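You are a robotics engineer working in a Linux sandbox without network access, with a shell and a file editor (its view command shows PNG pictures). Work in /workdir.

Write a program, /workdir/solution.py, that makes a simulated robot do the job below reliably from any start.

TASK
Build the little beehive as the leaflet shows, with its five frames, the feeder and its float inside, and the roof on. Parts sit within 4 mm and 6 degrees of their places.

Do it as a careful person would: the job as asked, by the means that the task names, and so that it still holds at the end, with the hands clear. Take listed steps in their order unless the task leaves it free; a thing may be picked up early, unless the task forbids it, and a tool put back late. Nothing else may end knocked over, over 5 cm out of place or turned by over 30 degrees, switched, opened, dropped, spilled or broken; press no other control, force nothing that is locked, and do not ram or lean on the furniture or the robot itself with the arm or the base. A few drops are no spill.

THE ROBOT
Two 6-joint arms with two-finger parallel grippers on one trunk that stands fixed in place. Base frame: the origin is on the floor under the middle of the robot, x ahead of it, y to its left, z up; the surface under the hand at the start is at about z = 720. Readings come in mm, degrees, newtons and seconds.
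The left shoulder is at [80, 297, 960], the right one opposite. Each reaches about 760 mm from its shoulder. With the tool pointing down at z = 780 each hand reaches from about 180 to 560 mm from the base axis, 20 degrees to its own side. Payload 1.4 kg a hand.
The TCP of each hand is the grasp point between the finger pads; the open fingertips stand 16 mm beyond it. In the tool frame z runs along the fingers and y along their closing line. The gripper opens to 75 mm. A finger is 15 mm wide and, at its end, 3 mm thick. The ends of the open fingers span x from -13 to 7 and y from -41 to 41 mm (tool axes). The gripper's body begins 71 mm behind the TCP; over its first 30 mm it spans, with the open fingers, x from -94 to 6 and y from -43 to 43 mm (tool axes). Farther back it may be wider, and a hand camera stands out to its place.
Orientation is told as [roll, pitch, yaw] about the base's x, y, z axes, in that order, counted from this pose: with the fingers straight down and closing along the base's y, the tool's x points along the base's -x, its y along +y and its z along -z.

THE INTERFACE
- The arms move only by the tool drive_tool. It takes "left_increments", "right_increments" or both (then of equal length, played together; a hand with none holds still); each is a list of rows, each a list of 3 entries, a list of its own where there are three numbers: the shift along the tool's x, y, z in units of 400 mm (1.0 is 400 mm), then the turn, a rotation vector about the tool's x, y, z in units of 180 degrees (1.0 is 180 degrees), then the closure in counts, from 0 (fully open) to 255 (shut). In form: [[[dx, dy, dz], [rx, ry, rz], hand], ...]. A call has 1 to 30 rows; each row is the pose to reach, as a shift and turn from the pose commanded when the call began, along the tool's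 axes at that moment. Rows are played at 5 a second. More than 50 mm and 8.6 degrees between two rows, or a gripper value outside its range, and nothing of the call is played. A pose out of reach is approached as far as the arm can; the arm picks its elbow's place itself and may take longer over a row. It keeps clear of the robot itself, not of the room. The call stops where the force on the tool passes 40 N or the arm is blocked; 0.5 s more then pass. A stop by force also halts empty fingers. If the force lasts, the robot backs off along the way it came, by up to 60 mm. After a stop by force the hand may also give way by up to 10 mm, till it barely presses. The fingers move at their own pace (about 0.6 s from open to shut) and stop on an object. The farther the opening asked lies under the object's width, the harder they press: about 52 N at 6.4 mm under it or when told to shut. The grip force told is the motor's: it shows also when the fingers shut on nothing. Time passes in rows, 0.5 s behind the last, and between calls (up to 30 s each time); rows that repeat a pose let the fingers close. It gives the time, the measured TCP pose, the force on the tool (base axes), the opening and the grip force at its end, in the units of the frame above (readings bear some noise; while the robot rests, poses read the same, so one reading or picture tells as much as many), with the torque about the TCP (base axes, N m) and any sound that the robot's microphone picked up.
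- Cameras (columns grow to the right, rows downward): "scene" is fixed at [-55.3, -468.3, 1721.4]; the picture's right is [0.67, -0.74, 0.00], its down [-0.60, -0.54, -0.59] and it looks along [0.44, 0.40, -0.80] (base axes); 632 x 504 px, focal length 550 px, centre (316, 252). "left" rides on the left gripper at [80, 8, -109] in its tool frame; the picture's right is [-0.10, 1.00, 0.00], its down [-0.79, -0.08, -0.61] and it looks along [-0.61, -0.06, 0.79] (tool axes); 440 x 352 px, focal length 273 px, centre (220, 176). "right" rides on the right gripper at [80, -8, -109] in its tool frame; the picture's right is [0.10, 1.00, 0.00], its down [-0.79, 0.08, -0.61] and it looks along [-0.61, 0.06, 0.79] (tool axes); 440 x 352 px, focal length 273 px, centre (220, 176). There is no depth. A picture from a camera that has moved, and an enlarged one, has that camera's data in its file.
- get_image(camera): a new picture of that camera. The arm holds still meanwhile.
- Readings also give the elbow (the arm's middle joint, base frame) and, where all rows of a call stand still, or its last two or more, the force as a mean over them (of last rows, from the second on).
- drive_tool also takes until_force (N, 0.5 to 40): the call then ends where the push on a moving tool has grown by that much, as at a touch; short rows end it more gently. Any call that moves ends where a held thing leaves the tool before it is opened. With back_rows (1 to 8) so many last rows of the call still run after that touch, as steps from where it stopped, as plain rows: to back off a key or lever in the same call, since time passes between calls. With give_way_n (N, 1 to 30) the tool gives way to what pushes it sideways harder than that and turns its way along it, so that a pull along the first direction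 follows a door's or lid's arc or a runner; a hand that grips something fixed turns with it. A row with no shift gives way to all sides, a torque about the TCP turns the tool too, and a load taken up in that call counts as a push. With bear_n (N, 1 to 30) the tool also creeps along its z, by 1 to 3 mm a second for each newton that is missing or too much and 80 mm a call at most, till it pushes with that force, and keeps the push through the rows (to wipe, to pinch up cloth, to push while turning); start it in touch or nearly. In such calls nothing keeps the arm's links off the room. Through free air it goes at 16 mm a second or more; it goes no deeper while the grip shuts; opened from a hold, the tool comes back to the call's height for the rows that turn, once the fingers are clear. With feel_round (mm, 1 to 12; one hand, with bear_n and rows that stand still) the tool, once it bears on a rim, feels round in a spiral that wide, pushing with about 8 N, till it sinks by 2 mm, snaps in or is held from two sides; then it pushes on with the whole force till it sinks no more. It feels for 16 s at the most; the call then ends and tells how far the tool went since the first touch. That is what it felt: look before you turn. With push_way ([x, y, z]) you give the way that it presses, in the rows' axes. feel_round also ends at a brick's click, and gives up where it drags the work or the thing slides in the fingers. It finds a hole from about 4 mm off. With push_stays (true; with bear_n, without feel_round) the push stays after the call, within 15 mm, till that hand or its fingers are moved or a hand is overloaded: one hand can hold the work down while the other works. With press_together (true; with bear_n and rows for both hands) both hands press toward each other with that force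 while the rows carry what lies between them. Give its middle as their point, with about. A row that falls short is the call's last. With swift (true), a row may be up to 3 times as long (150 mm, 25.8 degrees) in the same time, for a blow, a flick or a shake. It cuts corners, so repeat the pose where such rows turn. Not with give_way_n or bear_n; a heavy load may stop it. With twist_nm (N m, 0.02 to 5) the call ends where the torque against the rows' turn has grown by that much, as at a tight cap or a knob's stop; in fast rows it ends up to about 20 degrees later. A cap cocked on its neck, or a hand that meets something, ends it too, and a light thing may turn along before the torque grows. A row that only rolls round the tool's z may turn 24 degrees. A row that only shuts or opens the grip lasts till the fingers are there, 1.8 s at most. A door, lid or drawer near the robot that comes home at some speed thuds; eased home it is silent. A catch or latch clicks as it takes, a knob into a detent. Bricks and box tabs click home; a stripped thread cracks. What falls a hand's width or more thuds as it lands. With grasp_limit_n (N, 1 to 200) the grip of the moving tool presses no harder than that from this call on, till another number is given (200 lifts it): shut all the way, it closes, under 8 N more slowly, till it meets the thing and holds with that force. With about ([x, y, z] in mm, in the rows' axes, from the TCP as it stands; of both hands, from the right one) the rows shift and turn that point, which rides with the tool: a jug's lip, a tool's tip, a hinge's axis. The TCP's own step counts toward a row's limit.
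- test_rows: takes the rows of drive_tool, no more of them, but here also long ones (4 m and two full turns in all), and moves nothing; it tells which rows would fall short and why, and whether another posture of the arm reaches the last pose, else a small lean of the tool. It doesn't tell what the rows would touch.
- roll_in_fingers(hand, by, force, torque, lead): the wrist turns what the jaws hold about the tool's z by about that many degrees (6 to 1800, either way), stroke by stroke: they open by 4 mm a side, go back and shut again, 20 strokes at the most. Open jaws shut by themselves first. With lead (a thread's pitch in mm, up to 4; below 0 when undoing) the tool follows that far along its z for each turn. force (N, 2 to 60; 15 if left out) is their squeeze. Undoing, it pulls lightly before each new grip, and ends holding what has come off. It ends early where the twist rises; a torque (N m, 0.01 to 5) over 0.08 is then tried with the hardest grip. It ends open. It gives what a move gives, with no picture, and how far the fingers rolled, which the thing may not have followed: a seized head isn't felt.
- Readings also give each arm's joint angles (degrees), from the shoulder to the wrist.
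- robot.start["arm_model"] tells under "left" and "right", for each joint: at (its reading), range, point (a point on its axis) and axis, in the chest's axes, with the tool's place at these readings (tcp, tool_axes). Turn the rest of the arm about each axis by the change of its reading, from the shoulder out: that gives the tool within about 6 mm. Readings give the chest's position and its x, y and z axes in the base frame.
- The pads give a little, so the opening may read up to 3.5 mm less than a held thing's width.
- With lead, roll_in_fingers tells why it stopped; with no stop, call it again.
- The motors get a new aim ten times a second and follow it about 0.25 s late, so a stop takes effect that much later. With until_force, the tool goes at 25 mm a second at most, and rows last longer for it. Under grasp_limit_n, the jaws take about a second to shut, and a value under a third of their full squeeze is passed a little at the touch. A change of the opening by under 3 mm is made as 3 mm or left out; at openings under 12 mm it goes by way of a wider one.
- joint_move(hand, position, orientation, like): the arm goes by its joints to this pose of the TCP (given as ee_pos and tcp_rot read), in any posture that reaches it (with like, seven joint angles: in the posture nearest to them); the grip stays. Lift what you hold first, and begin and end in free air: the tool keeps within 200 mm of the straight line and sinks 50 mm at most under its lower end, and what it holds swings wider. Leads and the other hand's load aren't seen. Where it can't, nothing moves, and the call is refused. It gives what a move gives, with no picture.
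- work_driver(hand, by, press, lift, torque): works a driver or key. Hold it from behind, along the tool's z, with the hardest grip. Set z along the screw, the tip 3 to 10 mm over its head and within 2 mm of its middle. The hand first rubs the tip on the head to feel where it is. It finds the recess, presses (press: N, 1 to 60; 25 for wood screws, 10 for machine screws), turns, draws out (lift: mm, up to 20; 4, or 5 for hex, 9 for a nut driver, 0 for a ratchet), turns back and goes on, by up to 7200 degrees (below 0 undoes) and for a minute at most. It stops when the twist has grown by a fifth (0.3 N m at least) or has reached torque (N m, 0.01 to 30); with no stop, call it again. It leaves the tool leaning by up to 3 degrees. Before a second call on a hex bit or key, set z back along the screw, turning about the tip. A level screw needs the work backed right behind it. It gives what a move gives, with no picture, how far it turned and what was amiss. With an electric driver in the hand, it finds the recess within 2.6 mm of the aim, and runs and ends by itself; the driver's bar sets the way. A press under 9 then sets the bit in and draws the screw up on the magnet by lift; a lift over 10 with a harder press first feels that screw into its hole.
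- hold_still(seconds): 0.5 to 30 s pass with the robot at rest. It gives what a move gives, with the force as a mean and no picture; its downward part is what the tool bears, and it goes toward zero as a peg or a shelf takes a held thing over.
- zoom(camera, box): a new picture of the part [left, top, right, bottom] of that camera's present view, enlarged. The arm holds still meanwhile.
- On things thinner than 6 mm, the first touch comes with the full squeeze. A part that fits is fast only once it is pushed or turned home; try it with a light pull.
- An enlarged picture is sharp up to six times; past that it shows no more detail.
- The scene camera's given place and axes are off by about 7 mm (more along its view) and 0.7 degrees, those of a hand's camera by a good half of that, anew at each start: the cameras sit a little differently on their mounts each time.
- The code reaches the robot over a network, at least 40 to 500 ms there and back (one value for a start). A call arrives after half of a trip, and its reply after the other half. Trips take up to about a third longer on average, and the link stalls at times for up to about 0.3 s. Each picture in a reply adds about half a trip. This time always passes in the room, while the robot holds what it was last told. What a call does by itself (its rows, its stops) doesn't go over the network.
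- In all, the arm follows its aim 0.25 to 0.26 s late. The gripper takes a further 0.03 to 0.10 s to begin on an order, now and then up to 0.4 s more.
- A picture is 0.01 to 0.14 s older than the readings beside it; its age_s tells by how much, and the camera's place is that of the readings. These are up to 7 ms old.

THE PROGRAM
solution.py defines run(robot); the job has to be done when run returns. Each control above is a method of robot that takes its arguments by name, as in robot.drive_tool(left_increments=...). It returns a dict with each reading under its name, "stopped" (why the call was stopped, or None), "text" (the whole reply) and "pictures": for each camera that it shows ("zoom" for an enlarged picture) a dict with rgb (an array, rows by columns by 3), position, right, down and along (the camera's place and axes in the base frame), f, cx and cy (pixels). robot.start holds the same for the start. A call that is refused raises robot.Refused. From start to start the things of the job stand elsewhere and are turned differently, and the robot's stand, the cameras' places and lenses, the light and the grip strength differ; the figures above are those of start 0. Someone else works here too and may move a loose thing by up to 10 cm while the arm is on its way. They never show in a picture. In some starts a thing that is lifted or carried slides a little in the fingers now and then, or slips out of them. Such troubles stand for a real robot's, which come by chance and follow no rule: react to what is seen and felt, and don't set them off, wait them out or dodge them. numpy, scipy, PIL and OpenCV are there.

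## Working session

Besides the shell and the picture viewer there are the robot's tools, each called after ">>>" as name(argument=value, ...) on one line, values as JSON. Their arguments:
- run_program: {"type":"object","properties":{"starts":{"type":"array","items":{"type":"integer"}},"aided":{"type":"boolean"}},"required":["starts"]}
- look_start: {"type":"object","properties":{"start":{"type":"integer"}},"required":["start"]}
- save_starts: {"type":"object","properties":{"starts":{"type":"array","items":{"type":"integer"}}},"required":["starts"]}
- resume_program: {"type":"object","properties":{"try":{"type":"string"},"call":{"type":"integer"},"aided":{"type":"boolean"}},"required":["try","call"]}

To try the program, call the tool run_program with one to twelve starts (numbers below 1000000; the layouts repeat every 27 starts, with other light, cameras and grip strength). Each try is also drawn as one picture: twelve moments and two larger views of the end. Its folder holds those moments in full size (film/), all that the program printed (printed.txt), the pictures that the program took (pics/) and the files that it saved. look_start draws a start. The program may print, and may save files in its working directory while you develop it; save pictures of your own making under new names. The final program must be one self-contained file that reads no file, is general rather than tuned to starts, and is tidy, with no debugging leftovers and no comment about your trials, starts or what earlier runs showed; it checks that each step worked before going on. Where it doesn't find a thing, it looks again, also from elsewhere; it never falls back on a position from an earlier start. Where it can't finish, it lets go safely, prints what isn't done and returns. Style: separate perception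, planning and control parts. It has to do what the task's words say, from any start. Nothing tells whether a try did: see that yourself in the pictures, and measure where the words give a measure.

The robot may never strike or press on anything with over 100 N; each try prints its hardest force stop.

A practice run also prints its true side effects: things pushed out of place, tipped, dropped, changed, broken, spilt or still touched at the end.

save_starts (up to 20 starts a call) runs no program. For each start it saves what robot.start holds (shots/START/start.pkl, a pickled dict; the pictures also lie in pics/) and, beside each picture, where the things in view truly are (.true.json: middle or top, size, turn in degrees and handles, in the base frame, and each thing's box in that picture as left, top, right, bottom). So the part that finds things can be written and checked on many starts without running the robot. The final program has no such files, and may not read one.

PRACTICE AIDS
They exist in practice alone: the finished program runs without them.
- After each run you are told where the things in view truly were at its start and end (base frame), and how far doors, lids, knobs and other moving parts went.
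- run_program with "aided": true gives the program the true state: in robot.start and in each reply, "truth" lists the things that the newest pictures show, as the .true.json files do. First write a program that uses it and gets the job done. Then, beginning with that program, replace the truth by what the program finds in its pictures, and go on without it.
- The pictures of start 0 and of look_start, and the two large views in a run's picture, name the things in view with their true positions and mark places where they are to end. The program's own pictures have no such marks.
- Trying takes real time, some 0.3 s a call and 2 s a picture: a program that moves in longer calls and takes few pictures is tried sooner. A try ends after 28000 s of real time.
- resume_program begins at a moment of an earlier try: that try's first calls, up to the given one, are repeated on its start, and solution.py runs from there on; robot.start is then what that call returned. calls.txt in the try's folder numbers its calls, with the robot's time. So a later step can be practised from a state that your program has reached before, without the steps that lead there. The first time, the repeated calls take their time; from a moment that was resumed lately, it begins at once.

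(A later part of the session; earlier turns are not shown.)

```bash
cd /workdir; cat src/m3_belief.py src/m4_track.py
```

```text
from m2_shapes import *

# ======================================================================================
# Perception 1: the belief. One Kalman filter holds the poses of all things and cameras and
# the errors of both arms, so that every picture improves all of them.
# ======================================================================================


def spread(mm, degrees):
    """Standard deviations of a twist; each argument is one number or three."""
    return np.r_[np.broadcast_to(mm, 3), np.broadcast_to(degrees, 3) * DEG]


class Node:
    """A pose that is counted from a parent: another node, an arm's tool, or the base frame (None)."""

    def __init__(self, name, shape, parent, local, index):
        self.name, self.shape, self.parent, self.local, self.index = name, shape, parent, local, index
        self.lost = False

    @property
    def pose(self):
        return self.local if self.parent is None else self.parent.pose @ self.local

    @property
    def middle(self):
        return moved(self.pose, self.shape.middle)

    @property
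    def corners(self):
        return moved(self.pose, self.shape.corners)

    @property
    def line(self):
        """This node and the nodes that it rides on."""
        return [self] + (self.parent.line if isinstance(self.parent, Node) else [])

    def jacobian(self, size):
        J = np.zeros((6, size)) if self.parent is None else self.parent.jacobian(size)
        J[:, self.index] += adjoint(self.pose)
        return J


class ArmModel:
    """Where an arm truly is, given its reading: offsets, sag and backlash of its joints."""

    # Rows: fixed offset, sag under the hand's weight, backlash, and a rest that changes as the arm moves.
    EXPECTED = np.array([[0] * 6, [0, 0.4, 0, 1.5, 2.0, 1.0], [0, 0, 0, 0.1, 0.1, 0.05], [0] * 6])
    SPREAD = np.array([[2.0] * 6, [0, 0.8, 0.8, 1.2, 1.5, 1.5], [0, 0.05, 0.05, 0.08, 0.08, 0.08], [0.11] + [0.08] * 5])
    PAN_PLAY = 0.16
    HAND_MASS_AT = (-40, 0, -110)
    USUAL_LEVERS = np.array([0, 1.3, 1.1, 0.25, 0, 0])

    def __init__(self, belief, side, reading, mount):
        self.side, self.name = side, side
        self.base = belief.add_node(side + " base", None, None, shift(*SHOULDER[side]), spread(5, 1.0))
        self.errors, self.index = self.EXPECTED.copy(), belief.add_states(self.SPREAD.ravel())
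        self.mount = mount
        self.camera = belief.add_node(side + " camera", None, self, mount, spread(3, 0.4))
        self.reading, self.opening = reading, 75.0
        self.refresh()

    def refresh(self):
        angles = joint_angles(self.side, self.reading)
        self.levers = self._levers(angles)
        self.links = link_poses(self.base.pose, angles + (self.levers * self.errors).sum(0))
        self.pose = self.links[-1]

    def _levers(self, angles):
        """How much each kind of error counts in each joint in this posture."""
        links = link_poses(np.eye(4), angles)
        mass = moved(links[-1], self.HAND_MASS_AT)
        torque = np.array([(mass - T[:3, 3])[:2] @ T[1::-1, "xyz".index(axis)].dot(np.diag([1, -1])) for T, (_, axis) in zip(links, JOINTS)])
        return np.array([np.ones(6), torque / 300, np.tanh(torque / 3), np.ones(6)])

    def _true_angles(self, tools):
        return joint_angles(self.side, shift(*SHOULDER[self.side]) @ inv(self.base.pose) @ np.asarray(tools))

    def command_for(self, tool):
        """The reading at which the tool truly stands at this pose."""
        angles = true = self._true_angles(tool)
        for _ in range(2):
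            angles = true - (self._levers(angles) * self.errors).sum(0)
        return tool_at(self.side, angles)

    def slack(self, tools):
        """How many degrees the tightest joint has left at one true tool pose or many."""
        true = self._true_angles(tools)
        return np.minimum(slack(true - self.errors[0] - self.USUAL_LEVERS * self.errors[1]), slack(true) + 3)

    def jacobian(self, size):
        J = self.base.jacobian(size)
        axes = np.array([adjoint(T)[:, 3 + "xyz".index(axis)] for T, (_, axis) in zip(self.links, JOINTS)]).T
        J[:, self.index] += np.tile(axes, 4) * self.levers.ravel() * DEG
        return J

    def shapes(self):
        return hand_shapes(self.pose, self.opening) + [(shape, self.links[k]) for k, shape in LINKS.items()]


def camera_pose(picture):
    T = shift(*picture["position"])
    u, _, v = np.linalg.svd(np.array([picture["right"], picture["down"], picture["along"]]).T)
    T[:3, :3] = u @ v
    return T


def tool_reading(reply, side):
    return pose_from_reading(reply[side + "_ee_pos"], reply[side + "_tcp_rot"])


class Belief:
    IN_RACK = spread((0.7, 0.3, 0.2), (0.3, 0.05, 0.1))

    def __init__(self, start):
        self.cov = np.zeros((0, 0))
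        self.nodes, self.things, self.arms = [], {}, {}
        pictures = start["pictures"]
        self.cameras = {"scene": self.add_node("scene camera", None, None, camera_pose(pictures["scene"]), spread(6, 0.6))}
        for side in SIDES:
            reading = tool_reading(start, side)
            self.arms[side] = ArmModel(self, side, reading, inv(reading) @ camera_pose(pictures[side]))
            self.cameras[side] = self.arms[side].camera
        for name in (*RACKS, *LOOSE):
            root = self.things[name] = self.add_node(name, SHAPES[name], None, np.eye(4), np.zeros(6))
            root.lost = True
            for part, kind, y in RACKS.get(name, ()):
                self.things[part] = self.add_node(part, SHAPES[kind], root, shift(0, y, RACK_SEAT), self.IN_RACK)

    def add_states(self, deviations):
        old = len(self.cov)
        self.cov = np.pad(self.cov, (0, len(deviations)))
        self.cov[old:, old:] = np.diag(np.square(deviations))
        return slice(old, len(self.cov))

    def add_node(self, name, shape, parent, local, deviations):
        self.nodes.append(Node(name, shape, parent, local, self.add_states(deviations)))
        return self.nodes[-1]

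    def known(self):
        return [thing for thing in self.things.values() if not any(node.lost for node in thing.line)]

    def family(self, thing):
        """The thing and all that rides on it."""
        return [other for other in self.things.values() if thing in other.line]

    def put(self, thing, parent, local, deviations):
        """Sets a thing at a new pose, forgetting what was known of it."""
        thing.parent, thing.local, thing.lost = parent, local, False
        self.cov[thing.index] = self.cov[:, thing.index] = 0
        self.loosen(thing, deviations)

    def lose(self, thing):
        thing.lost = True

    def reverse(self, thing):
        """The thing is the other way round."""
        F = np.eye(len(self.cov))
        F[thing.index, thing.index] = adjoint(turn("z", 180))
        self.cov, thing.local = F @ self.cov @ F.T, thing.local @ turn("z", 180)

    def seat(self, thing, parent, place, play):
        """The thing sits in a place (the parent's axes) that leaves it this much play."""
        off = twist_of(inv(parent.pose @ place) @ thing.pose)
        self.put(thing, parent, place @ step(np.clip(off, -play, play)), play)

    def loosen(self, node, deviations, frame=np.eye(4)):
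        """The node may have moved by this much along and about a frame that is given in its own axes."""
        A = adjoint(frame)
        self.cov[node.index, node.index] += A @ np.diag(np.square(deviations)) @ A.T

    def attach(self, thing, parent):
        """From now on the thing moves with this parent."""
        F, pose = np.eye(len(self.cov)), thing.pose
        F[thing.index] = adjoint(inv(pose)) @ self.relative(thing, parent)
        self.cov = F @ self.cov @ F.T
        thing.parent, thing.local = parent, pose if parent is None else inv(parent.pose) @ pose

    def correct(self, change):
        for node in self.nodes:
            node.local = node.local @ step(change[node.index])
        for arm in self.arms.values():
            arm.errors = arm.errors + change[arm.index].reshape(4, 6)
            arm.refresh()

    def snapshot(self):
        return (self.cov.copy(), [(node.parent, node.local, node.lost) for node in self.nodes],
                [arm.errors.copy() for arm in self.arms.values()])

    def restore(self, snapshot):
        self.cov = snapshot[0].copy()
        for node, state in zip(self.nodes, snapshot[1]):
            node.parent, node.local, node.lost = state
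        for arm, errors in zip(self.arms.values(), snapshot[2]):
            arm.errors = errors.copy()
            arm.refresh()

    def arm_moved(self, side, readings, opening, slow, jolt):
        """Follows an arm through these readings; jolt (degrees) is what a contact or a load may add."""
        arm = self.arms[side]
        travel = np.diff(joint_angles(side, np.array([arm.reading, *readings])), axis=0)
        keep = np.exp(-np.abs(travel).sum(0) / 15 - 0.03 * (0.5 + np.abs(travel).sum()))
        play = arm.errors[3, 0]
        for pan in travel[:, 0]:
            play = np.clip(play - pan, -arm.PAN_PLAY, arm.PAN_PLAY)
        keep[0] = 0.8 * np.exp(-np.abs(travel[:, 0]).sum() / 0.4)
        arm.errors[3] *= keep
        arm.errors[3, 0] = 0.8 * play if slow else 0.0
        rest = slice(arm.index.stop - 6, arm.index.stop)
        self.cov[rest] *= keep[:, None]
        self.cov[:, rest] *= keep
        self.cov[rest, rest] += np.diag(arm.SPREAD[3] ** 2 * (1 - keep ** 2) + jolt ** 2)
        arm.reading, arm.opening = readings[-1], opening
        arm.refresh()

    def relative(self, thing, other):
        """How the thing's pose as seen from the other node (a twist in the base frame) changes with the states."""
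        return thing.jacobian(len(self.cov)) - (0 if other is None else other.jacobian(len(self.cov)))

    def observe(self, thing, other, expected, deviations, frame=np.eye(4)):
        """The thing is known to stand so, counted from the other node; an infinite deviation says nothing."""
        known = np.isfinite(deviations)
        A = adjoint(inv(frame))[known]
        D = A @ adjoint(inv(thing.pose)) @ self.relative(thing, other)
        gain = self.cov @ D.T @ np.linalg.inv(D @ self.cov @ D.T + np.diag(deviations[known] ** 2))
        self.correct(gain @ A @ twist_of(inv(thing.pose) @ other.pose @ expected))
        self.cov -= gain @ D @ self.cov
        self.cov = (self.cov + self.cov.T) / 2

    def doubt(self, thing, other):
        """Largest standard deviation (mm) of the thing's corners as seen from the other node."""
        D = adjoint(inv(thing.pose)) @ self.relative(thing, other)
        A = np.array([adjoint(shift(*-corner))[:3] for corner in thing.shape.corners]) @ D
        return float(np.sqrt(np.einsum("cin,nm,cim->ci", A, self.cov, A, optimize=True).max()))

    def robot_shapes(self):
        return [(TRUNK, np.eye(4))] + [part for arm in self.arms.values() for part in arm.shapes()]
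from m3_belief import *

# ======================================================================================
# Perception 2: tracking. The shapes' edges are laid over a picture, matched to edges of the
# right colours, and the belief is corrected by what is left between them.
# ======================================================================================


def colour_features(rgb):
    r, g, b = np.moveaxis(np.log(rgb.astype(np.float32) + 12), -1, 0)
    return np.stack([r - g, b - g, (r + g + b) / 3], -1)


def sample(image, uv):
    flat = (uv.reshape(len(uv), -1, 2) - 0.5).astype(np.float32)
    values = cv2.remap(image, flat[..., 0], flat[..., 1], cv2.INTER_LINEAR, borderMode=cv2.BORDER_REPLICATE)
    return values.reshape(uv.shape[:-1] + image.shape[2:])


def cast(shapes, origin, rays):
    """For each ray: how far it gets, which shape it hits (-1: none), the material, and 1 if a side face."""
    depth = np.where(rays[:, 2] < -1e-3, (TABLE - 2 - origin[2]) / np.minimum(rays[:, 2], -1e-3), 1e5)
    owner, material, side = np.full(len(rays), -1), np.zeros(len(rays), int), np.zeros(len(rays), int)
    for k, (shape, T) in enumerate(shapes):
        start, inverse = (origin - T[:3, 3]) @ T[:3, :3], 1 / (T[:3, :3].T @ rays.T + 1e-12)
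        a, b = (shape.bounds - start)[..., None] * inverse
        leave = np.maximum(a, b).min(0)
        near = np.nonzero((np.minimum(a, b).max(0) < np.minimum(leave, depth)) & (leave > 0))[0]
        if not len(near):
            continue
        a, b = ((corner - start).T[..., None] * inverse[:, None, near] for corner in (shape.low, shape.high))
        enter = np.minimum(a, b)
        reach = enter.max(0)
        reach[(reach > np.maximum(a, b).min(0)) | (reach < 0)] = 1e9
        box, column = reach.argmin(0), np.arange(len(near))
        closer = reach[box, column] < depth[near]
        hit, box, column = near[closer], box[closer], column[closer]
        depth[hit], owner[hit], material[hit] = reach[box, column], k, shape.material[box]
        side[hit] = np.abs(T[2, enter[:, box, column].argmax(0)]) < 0.6
    return depth, owner, material, side


class Picture:
    """A picture with its camera, which may be shrunk for coarse work."""

    def __init__(self, camera, rgb, focal, centre, table_colour):
        self.camera, self.rgb, self.focal, self.centre = camera, rgb, focal, np.array(centre, float)
        self.size = np.array(rgb.shape[1::-1])
        self.table_colour = table_colour
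        self.smooth = cv2.GaussianBlur(rgb.astype(np.float32), (0, 0), 0.7)

    def shrunk(self, factor):
        width, height = self.size // factor
        small = cv2.resize(self.rgb[:height * factor, :width * factor], (width, height), interpolation=cv2.INTER_AREA)
        return self if factor == 1 else Picture(self.camera, small, self.focal / factor, self.centre / factor, self.table_colour)

    def colours(self, uv):
        return colour_features(sample(self.smooth, uv)) - self.table_colour

    def project(self, points):
        local = moved(inv(self.camera.pose), points)
        depth = np.maximum(local[..., 2], 1e-3)
        return self.centre + self.focal * local[..., :2] / depth[..., None], depth

    def inside(self, uv, margin=0):
        return ((uv > margin) & (uv < self.size - margin)).all(-1)

    def rays(self, uv):
        """Rays through pixels, scaled so that the way along them is the depth."""
        return np.c_[(uv - self.centre) / self.focal, np.ones(len(uv))] @ self.camera.pose[:3, :3].T

    def cast(self, shapes, uv):
        return cast(shapes, self.camera.pose[:3, 3], self.rays(uv))

    def pixels(self, spacing, low=(0, 0), high=None):
        high = self.size if high is None else high
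        return np.stack(np.meshgrid(*(np.arange(a + spacing / 2, b, spacing) for a, b in zip(low, high))), -1)


def colour_misfit(colours, material, side):
    """Squared distance in hue from a material, in units of its spread, which is wider in the shade.

    Gloss changes how rich a colour shows, so some of that is forgiven.
    """
    expected = COLOUR[material, side]
    hue = expected[..., :2]
    richness = np.clip((colours[..., :2] * hue).sum(-1) / ((hue ** 2).sum(-1) + 1e-6), 0.8, 1.35)
    shade = 1 + 1.6 * np.maximum(np.minimum(expected[..., 2], -0.5) - 0.15 - colours[..., 2], 0)
    return ((colours[..., :2] - richness[..., None] * hue) ** 2).sum(-1) / (COLOUR_SPREAD[material] * shade) ** 2


class Edges:
    """The edge samples that should show in a picture, and the edges found across each of them."""

    SPACING, ASIDE, REACH = 5.0, 1.8, 13

    def __init__(self, picture, things, shapes):
        self.picture = picture
        columns = [self._samples(k, thing) for k, thing in enumerate(things)]
        self.thing, self.edge, self.points, self.uv, self.depth, self.normal = (np.concatenate(c) for c in zip(*columns))
        self.keep(picture.cast(shapes, self.uv)[0] > self.depth - 1.2)
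        sides = [picture.cast(shapes, self.uv + sign * self.ASIDE * self.normal) for sign in (-1, 1)]
        owner, self.material, self.side = (np.stack([s[k] for s in sides], 1) for k in (1, 2, 3))
        contrast = np.diff(COLOUR[self.material, self.side], axis=1)[:, 0]
        self.keep((owner == self.thing[:, None]).any(1) & (self.material != MATERIAL["robot"]).all(1)
                  & ((np.abs(contrast).max(1) > 0.12) | (owner < 0).any(1)))
        if len(self.uv):
            self._find_candidates()

    def keep(self, mask):
        for name, value in vars(self).items():
            if isinstance(value, np.ndarray):
                setattr(self, name, value[mask])

    def _samples(self, k, thing):
        shape, T = thing.shape, thing.pose
        points = moved(T, shape.points)
        uv, depth = self.picture.project(points)
        along = self.picture.project(points + SAMPLE_STEP * shape.along @ T[:3, :3].T)[0] - uv
        length = np.linalg.norm(along, axis=1) + 1e-9
        shown = (depth > 30) & self.picture.inside(uv, 5) & (points[:, 2] > TABLE + 2)
        chosen = shown & (np.diff(np.cumsum(np.minimum(length, self.SPACING) * shown) // self.SPACING, prepend=0) > 0)
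        normal = (along / length[:, None])[:, ::-1] * [1, -1]
        return np.full(chosen.sum(), k), (shape.edge + 1000 * k)[chosen], points[chosen], uv[chosen], depth[chosen], normal[chosen]

    def _find_candidates(self):
        """Across each sample: where the picture has edges, and how well the colours on both sides fit."""
        across = np.arange(-self.REACH - 2, self.REACH + 2.1, 0.5)
        along = self.normal[:, ::-1] * [-1, 1]
        uv = self.uv[:, None] + across[:, None] * self.normal[:, None]
        profile = sum(sample(self.picture.smooth, uv + d * along[:, None]) for d in (-1.5, 0, 1.5)) / 3
        slope = np.linalg.norm(profile[:, 2:] - profile[:, :-2], axis=2)
        before, middle, after = slope[:, 2:-4], slope[:, 3:-3], slope[:, 4:-2]
        strength = middle / (profile[:, 4:-4].mean(2) + 25)
        peak = (middle > before) & (middle >= after) & (strength > 0.025)
        self.offsets = across[4:-4] + 0.25 * (before - after) / np.minimum(before - 2 * middle + after, -1e-6) * peak
        colours = colour_features(profile) - self.picture.table_colour
        both = colours[:, :-8], colours[:, 8:]
        fit = peak * np.minimum(strength / 0.07, 1)
        for k, colour in enumerate(both):
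            material, side = self.material[:, k, None], self.side[:, k, None]
            fit = fit * np.maximum(np.exp(-colour_misfit(colour, material, side) / 5), np.where(material == 0, 0.3, 0.01))
        expected = np.diff(COLOUR[self.material, self.side][..., 2], axis=1)
        self.fit = fit * np.maximum(np.exp(-((both[1] - both[0])[..., 2] - expected) ** 2 / 0.5), 0.15)

    def gradient(self):
        """How each sample moves across its edge (pixels) with a twist of its thing in the base frame."""
        C, picture = self.picture.camera.pose, self.picture
        local = np.c_[self.normal * picture.focal, -((self.uv - picture.centre) * self.normal).sum(1)]
        way = local / self.depth[:, None] @ C[:3, :3].T
        return np.c_[way, np.cross(self.points, way)]

    def match(self, expected, window):
        """The likeliest offset of each sample's edge near the expected one, and the trust in it."""
        weights = self.fit * np.exp(-0.5 * ((self.offsets - expected[:, None]) / window[:, None]) ** 2)
        total = weights.sum(1)
        return (weights * self.offsets).sum(1) / (total + 1e-9), total / (total + 0.06)


class View:
    """One picture's part in a round of fitting: its edge samples as linear functions of the belief."""

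    SHAPE_ERROR = 0.2

    def __init__(self, belief, picture, things, others, widest):
        self.edges = edges = Edges(picture, things, [(thing.shape, thing.pose) for thing in things] + others)
        shown, column = np.unique(edges.thing, return_inverse=True)
        self.D = np.concatenate([belief.relative(things[k], picture.camera) for k in shown] + [np.zeros((0, len(belief.cov)))])
        self.A = np.zeros((len(edges.uv), len(self.D)))
        np.put_along_axis(self.A, 6 * column[:, None] + np.arange(6), edges.gradient(), 1)
        vague = np.sqrt(np.maximum(((self.A @ (self.D @ belief.cov @ self.D.T)) * self.A).sum(1), 0))
        blur = self.SHAPE_ERROR * picture.focal / edges.depth
        self.least = np.hypot(0.72, blur)
        self.window = np.maximum(np.clip(1.5 * vague + 1, 1, min(widest, 7)), self.least)
        self.shared = (0.25 ** 2 + blur ** 2) / 2

    def pull(self, twists, trust):
        """The information and the pull of the edges that match once the things have moved by these twists."""
        offsets, matched = self.edges.match(self.A @ twists, self.window)
        variance = self.window ** 2 / 2 + np.bincount(self.edges.edge, matched)[self.edges.edge] * self.shared
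        weighted = self.A.T * (trust[self.edges.thing] * matched / variance)
        self.window = np.maximum(self.window * 0.76, self.least)
        return weighted @ self.A, weighted @ offsets

    def tally(self, twists, count):
        """For each thing: how many samples found their edge, and how many there are."""
        matched = self.edges.match(self.A @ twists, np.maximum(self.window, 1.15 * self.least))[1]
        return np.bincount(self.edges.thing, matched, count), np.bincount(self.edges.thing, minlength=count)


class Fit:
    """Corrects the belief by pictures: from shrunk ones and wide windows, where it is vague, down to the full ones."""

    def __init__(self, belief, pictures, ignored=()):
        self.belief, self.pictures, self.things = belief, pictures, belief.known()
        self.others = belief.robot_shapes()
        self.trust = np.array([thing not in ignored for thing in self.things])
        self.change, self.gain = np.zeros(len(belief.cov)), None
        self.found, self.count = np.zeros((2, len(pictures), len(self.things)))
        reach = np.array([self._vagueness(picture) for picture in pictures])
        for _ in range(6 if self.things else 0):
            factor = np.clip(np.ceil(reach / 6), 1, 4).astype(int)
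            last = reach.max() < 1.6 and self.gain is not None
            self._round([picture.shrunk(f) for picture, f in zip(pictures, factor)], reach / factor)
            reach = np.minimum(reach / 2.2, np.where(factor == 1, 1.5, 6.0 * (factor - 1)))
            if last or self.gain is None:
                break
        if self.gain is not None:
            D, K = self.gain
            B = belief.cov @ D.T
            belief.cov -= B @ ((K + K.T) / 2) @ B.T

    def _vagueness(self, picture):
        """How far (pixels) the vaguest thing in view may show from where it is believed to be."""
        worst = 0.0
        for thing in self.things:
            middle = thing.middle
            uv, depth = picture.project(middle)
            if picture.inside(uv, -60) and depth > 30:
                A = picture.camera.pose[:3, :2].T @ adjoint(shift(*-middle))[:3] @ self.belief.relative(thing, picture.camera)
                worst = max(worst, np.sqrt(np.diag(A @ self.belief.cov @ A.T).max()) * picture.focal / depth)
        return 1.5 * worst + 1

    def _round(self, pictures, widest):
        views = {k: View(self.belief, picture, self.things, self.others, widest[k]) for k, picture in enumerate(pictures)}
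        views = {k: view for k, view in views.items() if len(view.A) >= 6}
        if not views:
            return
        D = np.concatenate([view.D for view in views.values()])
        S, cuts = D @ self.belief.cov @ D.T, np.cumsum([len(view.D) for view in views.values()])[:-1]
        done, twists = D @ self.change, np.zeros(len(D))
        for _ in range(9):
            blocks, pulls = zip(*(view.pull(part, self.trust) for view, part in zip(views.values(), np.split(twists, cuts))))
            H = linalg.block_diag(*blocks)
            system = np.eye(len(D)) + H @ S
            pull = np.linalg.solve(system, np.concatenate(pulls) + H @ done)
            twists = S @ pull - done
        for (k, view), part in zip(views.items(), np.split(twists, cuts)):
            self.found[k], self.count[k] = view.tally(part, len(self.things))
        change = self.belief.cov @ (D.T @ pull)
        self.belief.correct(change - self.change)
        self.change, self.gain = change, (D, np.linalg.solve(system, H))

    def seen(self, things):
        """The share of these things' edge samples that found an edge, and how many there were."""
        chosen = [thing in things for thing in self.things]
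        count = self.count[:, chosen].sum()
        return self.found[:, chosen].sum() / max(count, 1), count

    def evidence(self, things):
        """Edges found count for these things' poses, edges missed against them."""
        share, count = self.seen(things)
        return (share - 0.55) * count

    def shows(self, things):
        share, count = self.seen(things)
        return count >= 10 and share >= 0.5

    def denies(self, things):
        share, count = self.seen(things)
        return count >= 10 and share < 0.5
```

```bash
cd /workdir; cat src/m5_search.py src/m6_plan.py
```

```text
from m4_track import *

# ======================================================================================
# Perception 3: taking pictures, and searching them for things whose place isn't known
# ======================================================================================


def table_colour(rgb):
    """The colour of the commonest light and nearly grey pixels."""
    colours = colour_features(cv2.GaussianBlur(rgb, (0, 0), 1.5)).reshape(-1, 3)
    colours, hue = colours[colours[:, 2] > np.percentile(colours[:, 2], 35)], np.array([0.07, -0.12])
    for radius in (0.1, 0.06, 0.04):
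        distance = np.linalg.norm(colours[:, :2] - hue, axis=1)
        near = colours[distance <= max(radius, np.percentile(distance, 2))]
        hue = np.median(near[:, :2], axis=0)
    return np.median(near, axis=0)


def likeness(colours, material):
    """From 0 to 1: how well each colour suits a material, in the light or in the shade."""
    misfit = np.minimum(colour_misfit(colours, material, 0), colour_misfit(colours, material, 1))
    top, side = COLOUR[material, :, 2]
    misfit += (np.maximum(np.maximum(colours[..., 2] - top - 0.2, side - 0.45 - colours[..., 2]), 0) / 0.15) ** 2
    return 1 / (1 + 0.04 * np.exp(np.minimum(misfit, 40) / 2))


class Search:
    """Looks for a group of shapes on the table by comparing drawings of it with a picture's colours."""

    def __init__(self, picture, group, known):
        self.picture, self.group = picture, group
        corners = np.concatenate([moved(T, shape.corners) for shape, T in group])
        self.corners = np.array(list(itertools.product(*zip(corners.min(0), corners.max(0)))))
        self.middle, self.length = self.corners.mean(0), np.ptp(corners, axis=0).max()
        axis = picture.rays(picture.size[None] / 2)[0]
        self.scale = picture.focal * max(-axis[2], 0.5) / (picture.camera.pose[2, 3] - TABLE)
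        self.spacing = int(np.clip(self.length * self.scale / 45, 1, 8))
        small = picture.shrunk(self.spacing)
        colours = colour_features(cv2.GaussianBlur(small.rgb, (0, 0), 0.5)) - picture.table_colour
        coarse = max(1, 4 // self.spacing)
        pixels = small.pixels(coarse)
        covered = small.cast(known, pixels.reshape(-1, 2))[1].reshape(pixels.shape[:2]) >= 0
        covered = cv2.resize(covered.astype(np.uint8), tuple(small.size), interpolation=cv2.INTER_NEAREST)
        self.free = 1 - cv2.dilate(covered, np.ones((3, 3))).astype(np.float32)
        table = likeness(colours, MATERIAL["table"])
        self.foreign = (1 - table) * self.free
        materials = {m for shape, _ in group for m in shape.material} - {MATERIAL["white"]}  # white is too like the table
        self.evidence = {m: (2 * likeness(colours, m) - 1 - table) * self.free for m in materials}
        self.alike = np.maximum(np.max(list(self.evidence.values()), axis=0), 0)
        self.small = small

    def _spot(self, uv):
        """The place at the group's middle height that shows at these pixels."""
        origin, rays = self.small.camera.pose[:3, 3], self.small.rays(uv)
        return origin + rays * ((TABLE + self.middle[2] - origin[2]) / np.minimum(rays[:, 2:], -0.05))

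    def seeds(self, material, allowed, count):
        """Places with much of this material around them."""
        width = self.length * self.scale / self.spacing
        heat = cv2.GaussianBlur(np.maximum(self.evidence[material], 0), (0, 0), width / 7).ravel()
        spots = self._spot(self.small.pixels(1).reshape(-1, 2))
        heat = heat * allowed(spots)
        for _ in range(count):
            if heat.max() < 0.06:
                return
            spot = spots[heat.argmax()]
            heat = heat * (np.linalg.norm(spots - spot, axis=1) > max(0.45 * self.length, 25))
            yield spot

    def _pose(self, spot, yaw):
        return on_table(*spot[:2], yaw) @ shift(-self.middle[0], -self.middle[1], 0)

    def compare(self, spot, yaw, leeway):
        """Score, best place within leeway (a share of the length), and the share of the group in view."""
        T = self._pose(spot, yaw)
        outline = self.small.project(moved(T, self.corners))[0]
        low, high = np.floor(outline.min(0)).astype(int) - 6, np.ceil(outline.max(0)).astype(int) + 6
        if (high - low).max() > 200:
            return -np.inf, spot, 0.0
        pixels = self.small.pixels(1, low, high)
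        _, owner, material, _ = self.small.cast([(shape, T @ local) for shape, local in self.group], pixels.reshape(-1, 2))
        inside, material = (owner >= 0).reshape(pixels.shape[:2]), material.reshape(pixels.shape[:2])
        around = (cv2.dilate(inside.astype(np.uint8), np.ones((5, 5))) > 0) & ~inside
        reach = max(1, int(leeway * (high - low).max()))
        window = self.small.pixels(1, low - reach, high + reach).astype(np.float32) - 0.5

        def total(image, mask):
            return cv2.matchTemplate(cv2.remap(image, window, None, cv2.INTER_NEAREST), mask.astype(np.float32), cv2.TM_CCORR)

        score = sum(total(image, inside & (material == m)) for m, image in self.evidence.items()) - 0.7 * total(self.alike, around)
        if self.length < 100:
            farther = cv2.dilate(inside.astype(np.uint8), np.ones((11, 11))) > (inside | around)
            score -= total(self.foreign, farther) * inside.sum() / max(farther.sum(), 1)
        row, column = np.unravel_index(score.argmax(), score.shape)
        found = self._spot(self.small.project(spot)[0][None] + [column - reach, row - reach])[0]
        telling = inside & (material != MATERIAL["white"])
        area = max(telling.sum(), 1)
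        return score.max() / area, found, total(self.free, telling)[row, column] / area

    def best_near(self, spot, yaws):
        """Score, share in view and pose of the best fit near this place, for each good yaw."""
        results = sorted(((*self.compare(spot, yaw, 0.3), yaw) for yaw in yaws), key=lambda r: -r[0])
        for _, spot, _, yaw in results[:3]:
            for turn_by in (5, 2.5) if len(yaws) > 1 else (0, 0):
                score, spot, share, yaw = max(((*self.compare(spot, a, 0.08), a) for a in {yaw - turn_by, yaw, yaw + turn_by}), key=lambda r: r[0])
            yield score, share, self._pose(spot, yaw)


# For the search: a thing's telling material and the yaws that look different. A thing is sought
# only when those of the stages before it are found, since it could be mistaken for a part of them.
LOOKS = {
    "wall rack": ("blue", [0]), "frame rack": ("pine", [0]), "floor": ("wood", range(0, 360, 15)),
    "roof": ("felt", range(0, 180, 15)), "runner rack": ("wood", [0]), "crown board": ("pine", range(0, 180, 15)),
    "entrance block": ("red", range(0, 180, 15)), "float": ("pine", range(0, 180, 10)), "cork": ("cork", [0]),
}
STAGES = (("wall rack", "frame rack", "floor"), ("roof", "runner rack", "crown board"), SMALL)


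def within_work(spots):
    return (spots[:, 0] > 140) & (spots[:, 0] < 720) & (np.abs(spots[:, 1]) < 950)


class Eyes:
    # How far a thing may have gone unnoticed and still be followed: on the table, and in the fingers.
    NUDGE, SLIP = spread((7, 7, 0), (0, 0, 4)), spread((6, 0.2, 6), (0.3, 7, 0.3))

    def __init__(self, robot, belief):
        self.robot, self.belief = robot, belief
        self.lenses = robot.start["pictures"]
        self.table_colours = {name: table_colour(lens["rgb"]) for name, lens in self.lenses.items()}

    def picture_from(self, name, data):
        return Picture(self.belief.cameras[name], data["rgb"], data["f"], (data["cx"], data["cy"]), self.table_colours[name])

    def take(self, name, around=None):
        """A picture, enlarged as far as these points still show in it."""
        whole = self.picture_from(name, self.lenses[name])
        if around is not None:
            uv = np.clip(whole.project(around)[0], 0, whole.size)
            share = max(((np.ptp(uv, axis=0) + 12) / whole.size).max(), 1 / 5)
            if share < 0.85:
                low = np.clip((uv.min(0) + uv.max(0) - whole.size * share) / 2, 0, whole.size * (1 - share))
                box = [float(edge) for edge in (*low, *(low + whole.size * share))]
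                return self.picture_from(name, self.robot.zoom(camera=name, box=box)["pictures"]["zoom"])
        return self.picture_from(name, self.robot.get_image(camera=name)["pictures"][name])

    def _fit(self, pictures):
        """Fits the pictures; things that don't show where they are believed to be get no say."""
        before = self.belief.snapshot()
        fit = Fit(self.belief, pictures)
        doubtful = fit.found.sum(0) < 0.3 * fit.count.sum(0)
        if fit.count[:, doubtful].sum() <= 12:
            return fit
        self.belief.restore(before)
        return Fit(self.belief, pictures, list(itertools.compress(fit.things, doubtful)))

    def loosen(self, thing, share):
        """Allows for a share of a nudge or, if the thing is held, of a slip."""
        if isinstance(thing.parent, ArmModel):
            self.belief.loosen(thing, share * self.SLIP, inv(thing.local) @ shift(0, 0, 8))
        elif thing.parent is None:
            self.belief.loosen(thing, share * self.NUDGE)

    def explain(self, pictures, shaky=()):
        """Corrects the belief by pictures; a shaky thing is taken to have moved if that explains them clearly better."""
        before = self.belief.snapshot()
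        sight = self._fit(pictures)
        for thing in shaky:
            family = self.belief.family(thing)
            share, count = sight.seen(family)
            if count >= 10 and share < 0.72:
                after = self.belief.snapshot()
                self.belief.restore(before)
                self.loosen(thing, 1.0)
                loosened = self.belief.snapshot()
                other = self._fit(pictures)
                if other.shows(family) and other.seen(family)[0] > share + 0.12 + 3 / count:
                    log("moved", thing.name, "%.2f/%d ->" % (share, count), "%.2f/%d" % other.seen(family))
                    sight, before = other, loosened
                else:
                    self.belief.restore(after)
        return sight

    def settle_front(self, picture, thing):
        """Turns a nearly symmetric thing round if the picture suits that better."""
        before, results = self.belief.snapshot(), []
        for _ in range(2):
            trial = self.belief.snapshot()
            results.append(self._fit([picture]).evidence([thing]))
            self.belief.restore(trial)
            self.belief.reverse(thing)
        self.belief.restore(before)
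        log("front", np.array(results))
        if results[1] > results[0] + 5:
            self.belief.reverse(thing)

    def look(self, name, shaky=()):
        return self.explain([self.take(name)], shaky)

    def _try_pose(self, picture, thing, pose):
        """Sets a thing on the table, on the line of sight to this pose, and fits the picture."""
        self.belief.put(thing, None, pose, spread((40, 40, 0.1), (0.03, 0.03, 1.5 if thing.name in RACKS else 4)))
        frame = shift(*thing.shape.middle)
        frame[:3, :3] = pose[:3, :3].T @ picture.camera.pose[:3, :3]
        self.belief.observe(thing, picture.camera, inv(picture.camera.pose) @ pose, spread((4, 4, np.inf), np.inf), frame)
        return Fit(self.belief, [picture])

    def find(self, picture, thing, allowed=within_work):
        """Searches a picture for a lost thing; puts it where it shows, if its edges bear that out."""
        material, yaws = LOOKS[thing.name]
        family = self.belief.family(thing)
        group = [(member.shape, inv(thing.pose) @ member.pose) for member in family]
        search = Search(picture, group, [(other.shape, other.pose) for other in self.belief.known()] + self.belief.robot_shapes())
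        guesses = [guess for spot in search.seeds(MATERIAL[material], allowed, 4) for guess in search.best_near(spot, yaws)]
        guesses = [(score, pose) for score, share, pose in guesses if share > 0.6 and score > 0.25 * share and allowed(pose[None, :3, 3])[0]]
        before = best = self.belief.snapshot()
        best_rating = 0
        for score, pose in sorted(guesses, key=lambda guess: -guess[0])[:4]:
            self.belief.restore(before)
            support, count = self._try_pose(picture, thing, pose).seen(family)
            if support > 0.55 and count >= 8 and support + score > best_rating:
                best, best_rating = self.belief.snapshot(), support + score
        self.belief.restore(best)
        return not thing.lost
from m5_search import *

# ======================================================================================
# Planning 1: ways and viewpoints that are within reach and clear of everything
# ======================================================================================


def surface_points(shape, spacing):
    points = []
    for low, high in zip(shape.low, shape.high):
        grid = np.array(list(itertools.product(*(np.linspace(a, b, int(np.ceil((b - a) / spacing)) + 1) for a, b in zip(low, high)))))
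        points.append(grid[((grid == low) | (grid == high)).any(1)])
    return np.concatenate(points)


FINGER_POINTS = {sign: surface_points(shape, 12) for sign, shape in FINGERS.items()}
PALM_POINTS = surface_points(PALM, 18)
LINK_POINTS = {k: surface_points(LINKS[k], 30) for k in (2, 3)}
SKIN = {shape: surface_points(shape, 9) for shape in SHAPES.values()}


def hand_points(opening):
    return np.concatenate([PALM_POINTS] + [FINGER_POINTS[sign] + [0, sign * opening / 2, 0] for sign in (-1, 1)])


def clearance(points, shapes, most=40.0):
    """Least distance of the points from the shapes, up to most."""
    low, high = points.min(0), points.max(0)
    for shape, T in shapes:
        corners = moved(T, shape.corners)
        reach = max(most, 0)
        if (corners.min(0) < high + reach).all() and (corners.max(0) > low - reach).all():
            local = (points - T[:3, 3]) @ T[:3, :3]
            near = local[((local > shape.bounds[0] - reach) & (local < shape.bounds[1] + reach)).all(1)]
            if len(near):
                most = min(most, shape.distance(near).min())
    return most


def joint_way(side, start, goal):
    """Tool poses on the straight way in joint space, without the start."""
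    a, b = joint_angles(side, start), joint_angles(side, goal)
    count = int(np.ceil(max(np.abs(b - a).max() / 4, gap(start, goal)[0] / 25, 1)))
    return [tool_at(side, a + (b - a) * k / count) for k in range(1, count)] + [goal]


def tucked(side, pan, roll=0.0):
    """The hand high and near the shoulder."""
    return tool_at(side, [pan, -5, 80, 75, 0, roll])


PARKED = {"left": tucked("left", 70), "right": tucked("right", -70)}
TABLE_TOP = (Shape([((-500, 1500), (-1500, 1500), (0, TABLE), "table")], []), np.eye(4))
UNSEEN = Shape([((-500, 1500), (-1500, 1500), (0, TABLE + 150), "table"), ((520, 1500), (-1500, 1500), (0, TABLE + 320), "table")], [])


def surroundings(belief):
    """The fixed things that the belief doesn't hold; the leaflet can't stand where a small part lies."""
    rack = belief.things["runner rack"]
    if rack.lost:
        return [(TRUNK, np.eye(4)), (UNSEEN, np.eye(4))]
    small = [thing for thing in belief.known() if thing.name in SMALL and thing.parent is None]
    behind = max([0] + [thing.corners[:, 0].max() + 10 - rack.pose[0, 3] - BACKDROP.low[0, 0] for thing in small])
    return [(TRUNK, np.eye(4)), (BACKDROP, rack.pose @ shift(behind))]


class Space:
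    """What one arm, with its opening and a load in a grasp, has to keep clear of."""

    def __init__(self, belief, side, opening, load=None, grasp=None, ignore=()):
        self.side, self.arm = side, belief.arms[side]
        carried = [] if load is None else belief.family(load)
        self.fixed = [TABLE_TOP] + surroundings(belief)
        self.fixed += [(thing.shape, thing.pose) for thing in belief.known() if thing not in carried and thing not in ignore]
        self.other_arm = [part for arm in belief.arms.values() if arm is not self.arm for part in arm.shapes()]
        self.hand = np.concatenate([hand_points(opening)] + [moved(inv(load.pose @ grasp) @ thing.pose, SKIN[thing.shape]) for thing in carried])

    def points(self, tool):
        links = link_poses(shift(*SHOULDER[self.side]), joint_angles(self.side, tool))
        return np.concatenate([moved(tool, self.hand)] + [moved(links[k], local) for k, local in LINK_POINTS.items()])

    def room(self, tool, most=40.0):
        points = self.points(tool)
        return min(clearance(points, self.fixed, most), clearance(points, self.other_arm, most + 20) - 20)

    def off_trunk(self, tool):
        """The robot won't let its hand come nearer to its trunk than a few millimetres."""
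        return clearance(moved(tool, self.hand), [(TRUNK, np.eye(4))], 10) > 8

    def alone(self):
        """The same space, once the other arm has made way."""
        self.other_arm = []
        return self

    def _is_clear(self, way):
        """Whether the way keeps a margin, which may be small only straight above its two ends."""
        along = np.r_[0, np.cumsum([np.linalg.norm((b - a)[:2, 3]) + 2 * gap(a, b)[1] for a, b in zip(way, way[1:])])]
        needed = np.minimum(self.room(way[0], 5) + 0.15 * along, self.room(way[-1], 5) + 0.15 * (along[-1] - along))
        order = np.argsort(np.abs(along - along[-1] / 2))
        return all(self.room(way[k], 17) > min(needed[k] - 1.5, 16) for k in order)

    def _raised(self, tool, height):
        """Straight up to this height, as far as the arm reaches."""
        rises = np.arange(10, height - tool[2, 3] + 10, 10)
        return lifted(tool, max(itertools.takewhile(lambda rise: self.arm.slack(lifted(tool, rise)) > 2, rises), default=0))

    def route(self, start, goal):
        """Tool poses from the start to the goal, or None."""
        for height, tucks in ((0, 0), (900, 0), (940, 0), (990, 0), (990, 1), (990, 2), (990, 3), (0, 1), (0, 3)):
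            up, down = self._raised(start, height), self._raised(goal, height)
            stops = [up] + [tucked(self.side, *joint_angles(self.side, T)[[0, 5]]) for bit, T in ((1, up), (2, down)) if tucks & bit] + [down]
            way = [start] + between(start, up, 20, 5)
            way += [T for a, b in zip(stops, stops[1:]) for T in joint_way(self.side, a, b)] + between(down, goal, 20, 5)
            if self._is_clear(way):
                return way[1:]
        return None


def viewpoints(belief, side, target, distance, elevation, bearing=None):
    """Tool poses from which the hand camera sees the target past the fingers, the best suited first."""
    arm = belief.arms[side]
    toward = target - SHOULDER[side]
    yaw, lean, tilt, far = (g.ravel() for g in np.meshgrid(np.arctan2(toward[1], toward[0]) / DEG + np.arange(-105, 106, 15),
                                                           np.arange(-40, 61, 10), np.arange(-45, 46, 15), distance * np.array([0.85, 1, 1.2])))
    tools = turn("z", yaw) @ turn("x", tilt) @ turn("y", -lean) @ DOWN
    rays = (tools @ arm.mount)[:, :3, :3] @ (np.array([0, -0.3, 1]) / np.hypot(0.3, 1))
    cameras = target - rays * far[:, None]
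    tools[:, :3, 3] = cameras - (tools @ arm.mount)[:, :3, 3]
    room = arm.slack(tools)
    cost = np.abs(np.arcsin(-rays[:, 2]) / DEG - elevation) + 40 * np.abs(np.log(far / distance)) + 0.05 * np.abs(tilt) - 0.3 * np.minimum(room, 20)
    if bearing is not None:
        cost += 0.5 * np.abs((np.arctan2(rays[:, 1], rays[:, 0]) / DEG - bearing + 180) % 360 - 180)
    in_sight = cast([(TRUNK, np.eye(4))], target, -rays)[1] < 0
    return [tools[k] for k in np.argsort(cost) if room[k] > 6 and in_sight[k] and tools[k, 2, 3] > TABLE + 190]
```

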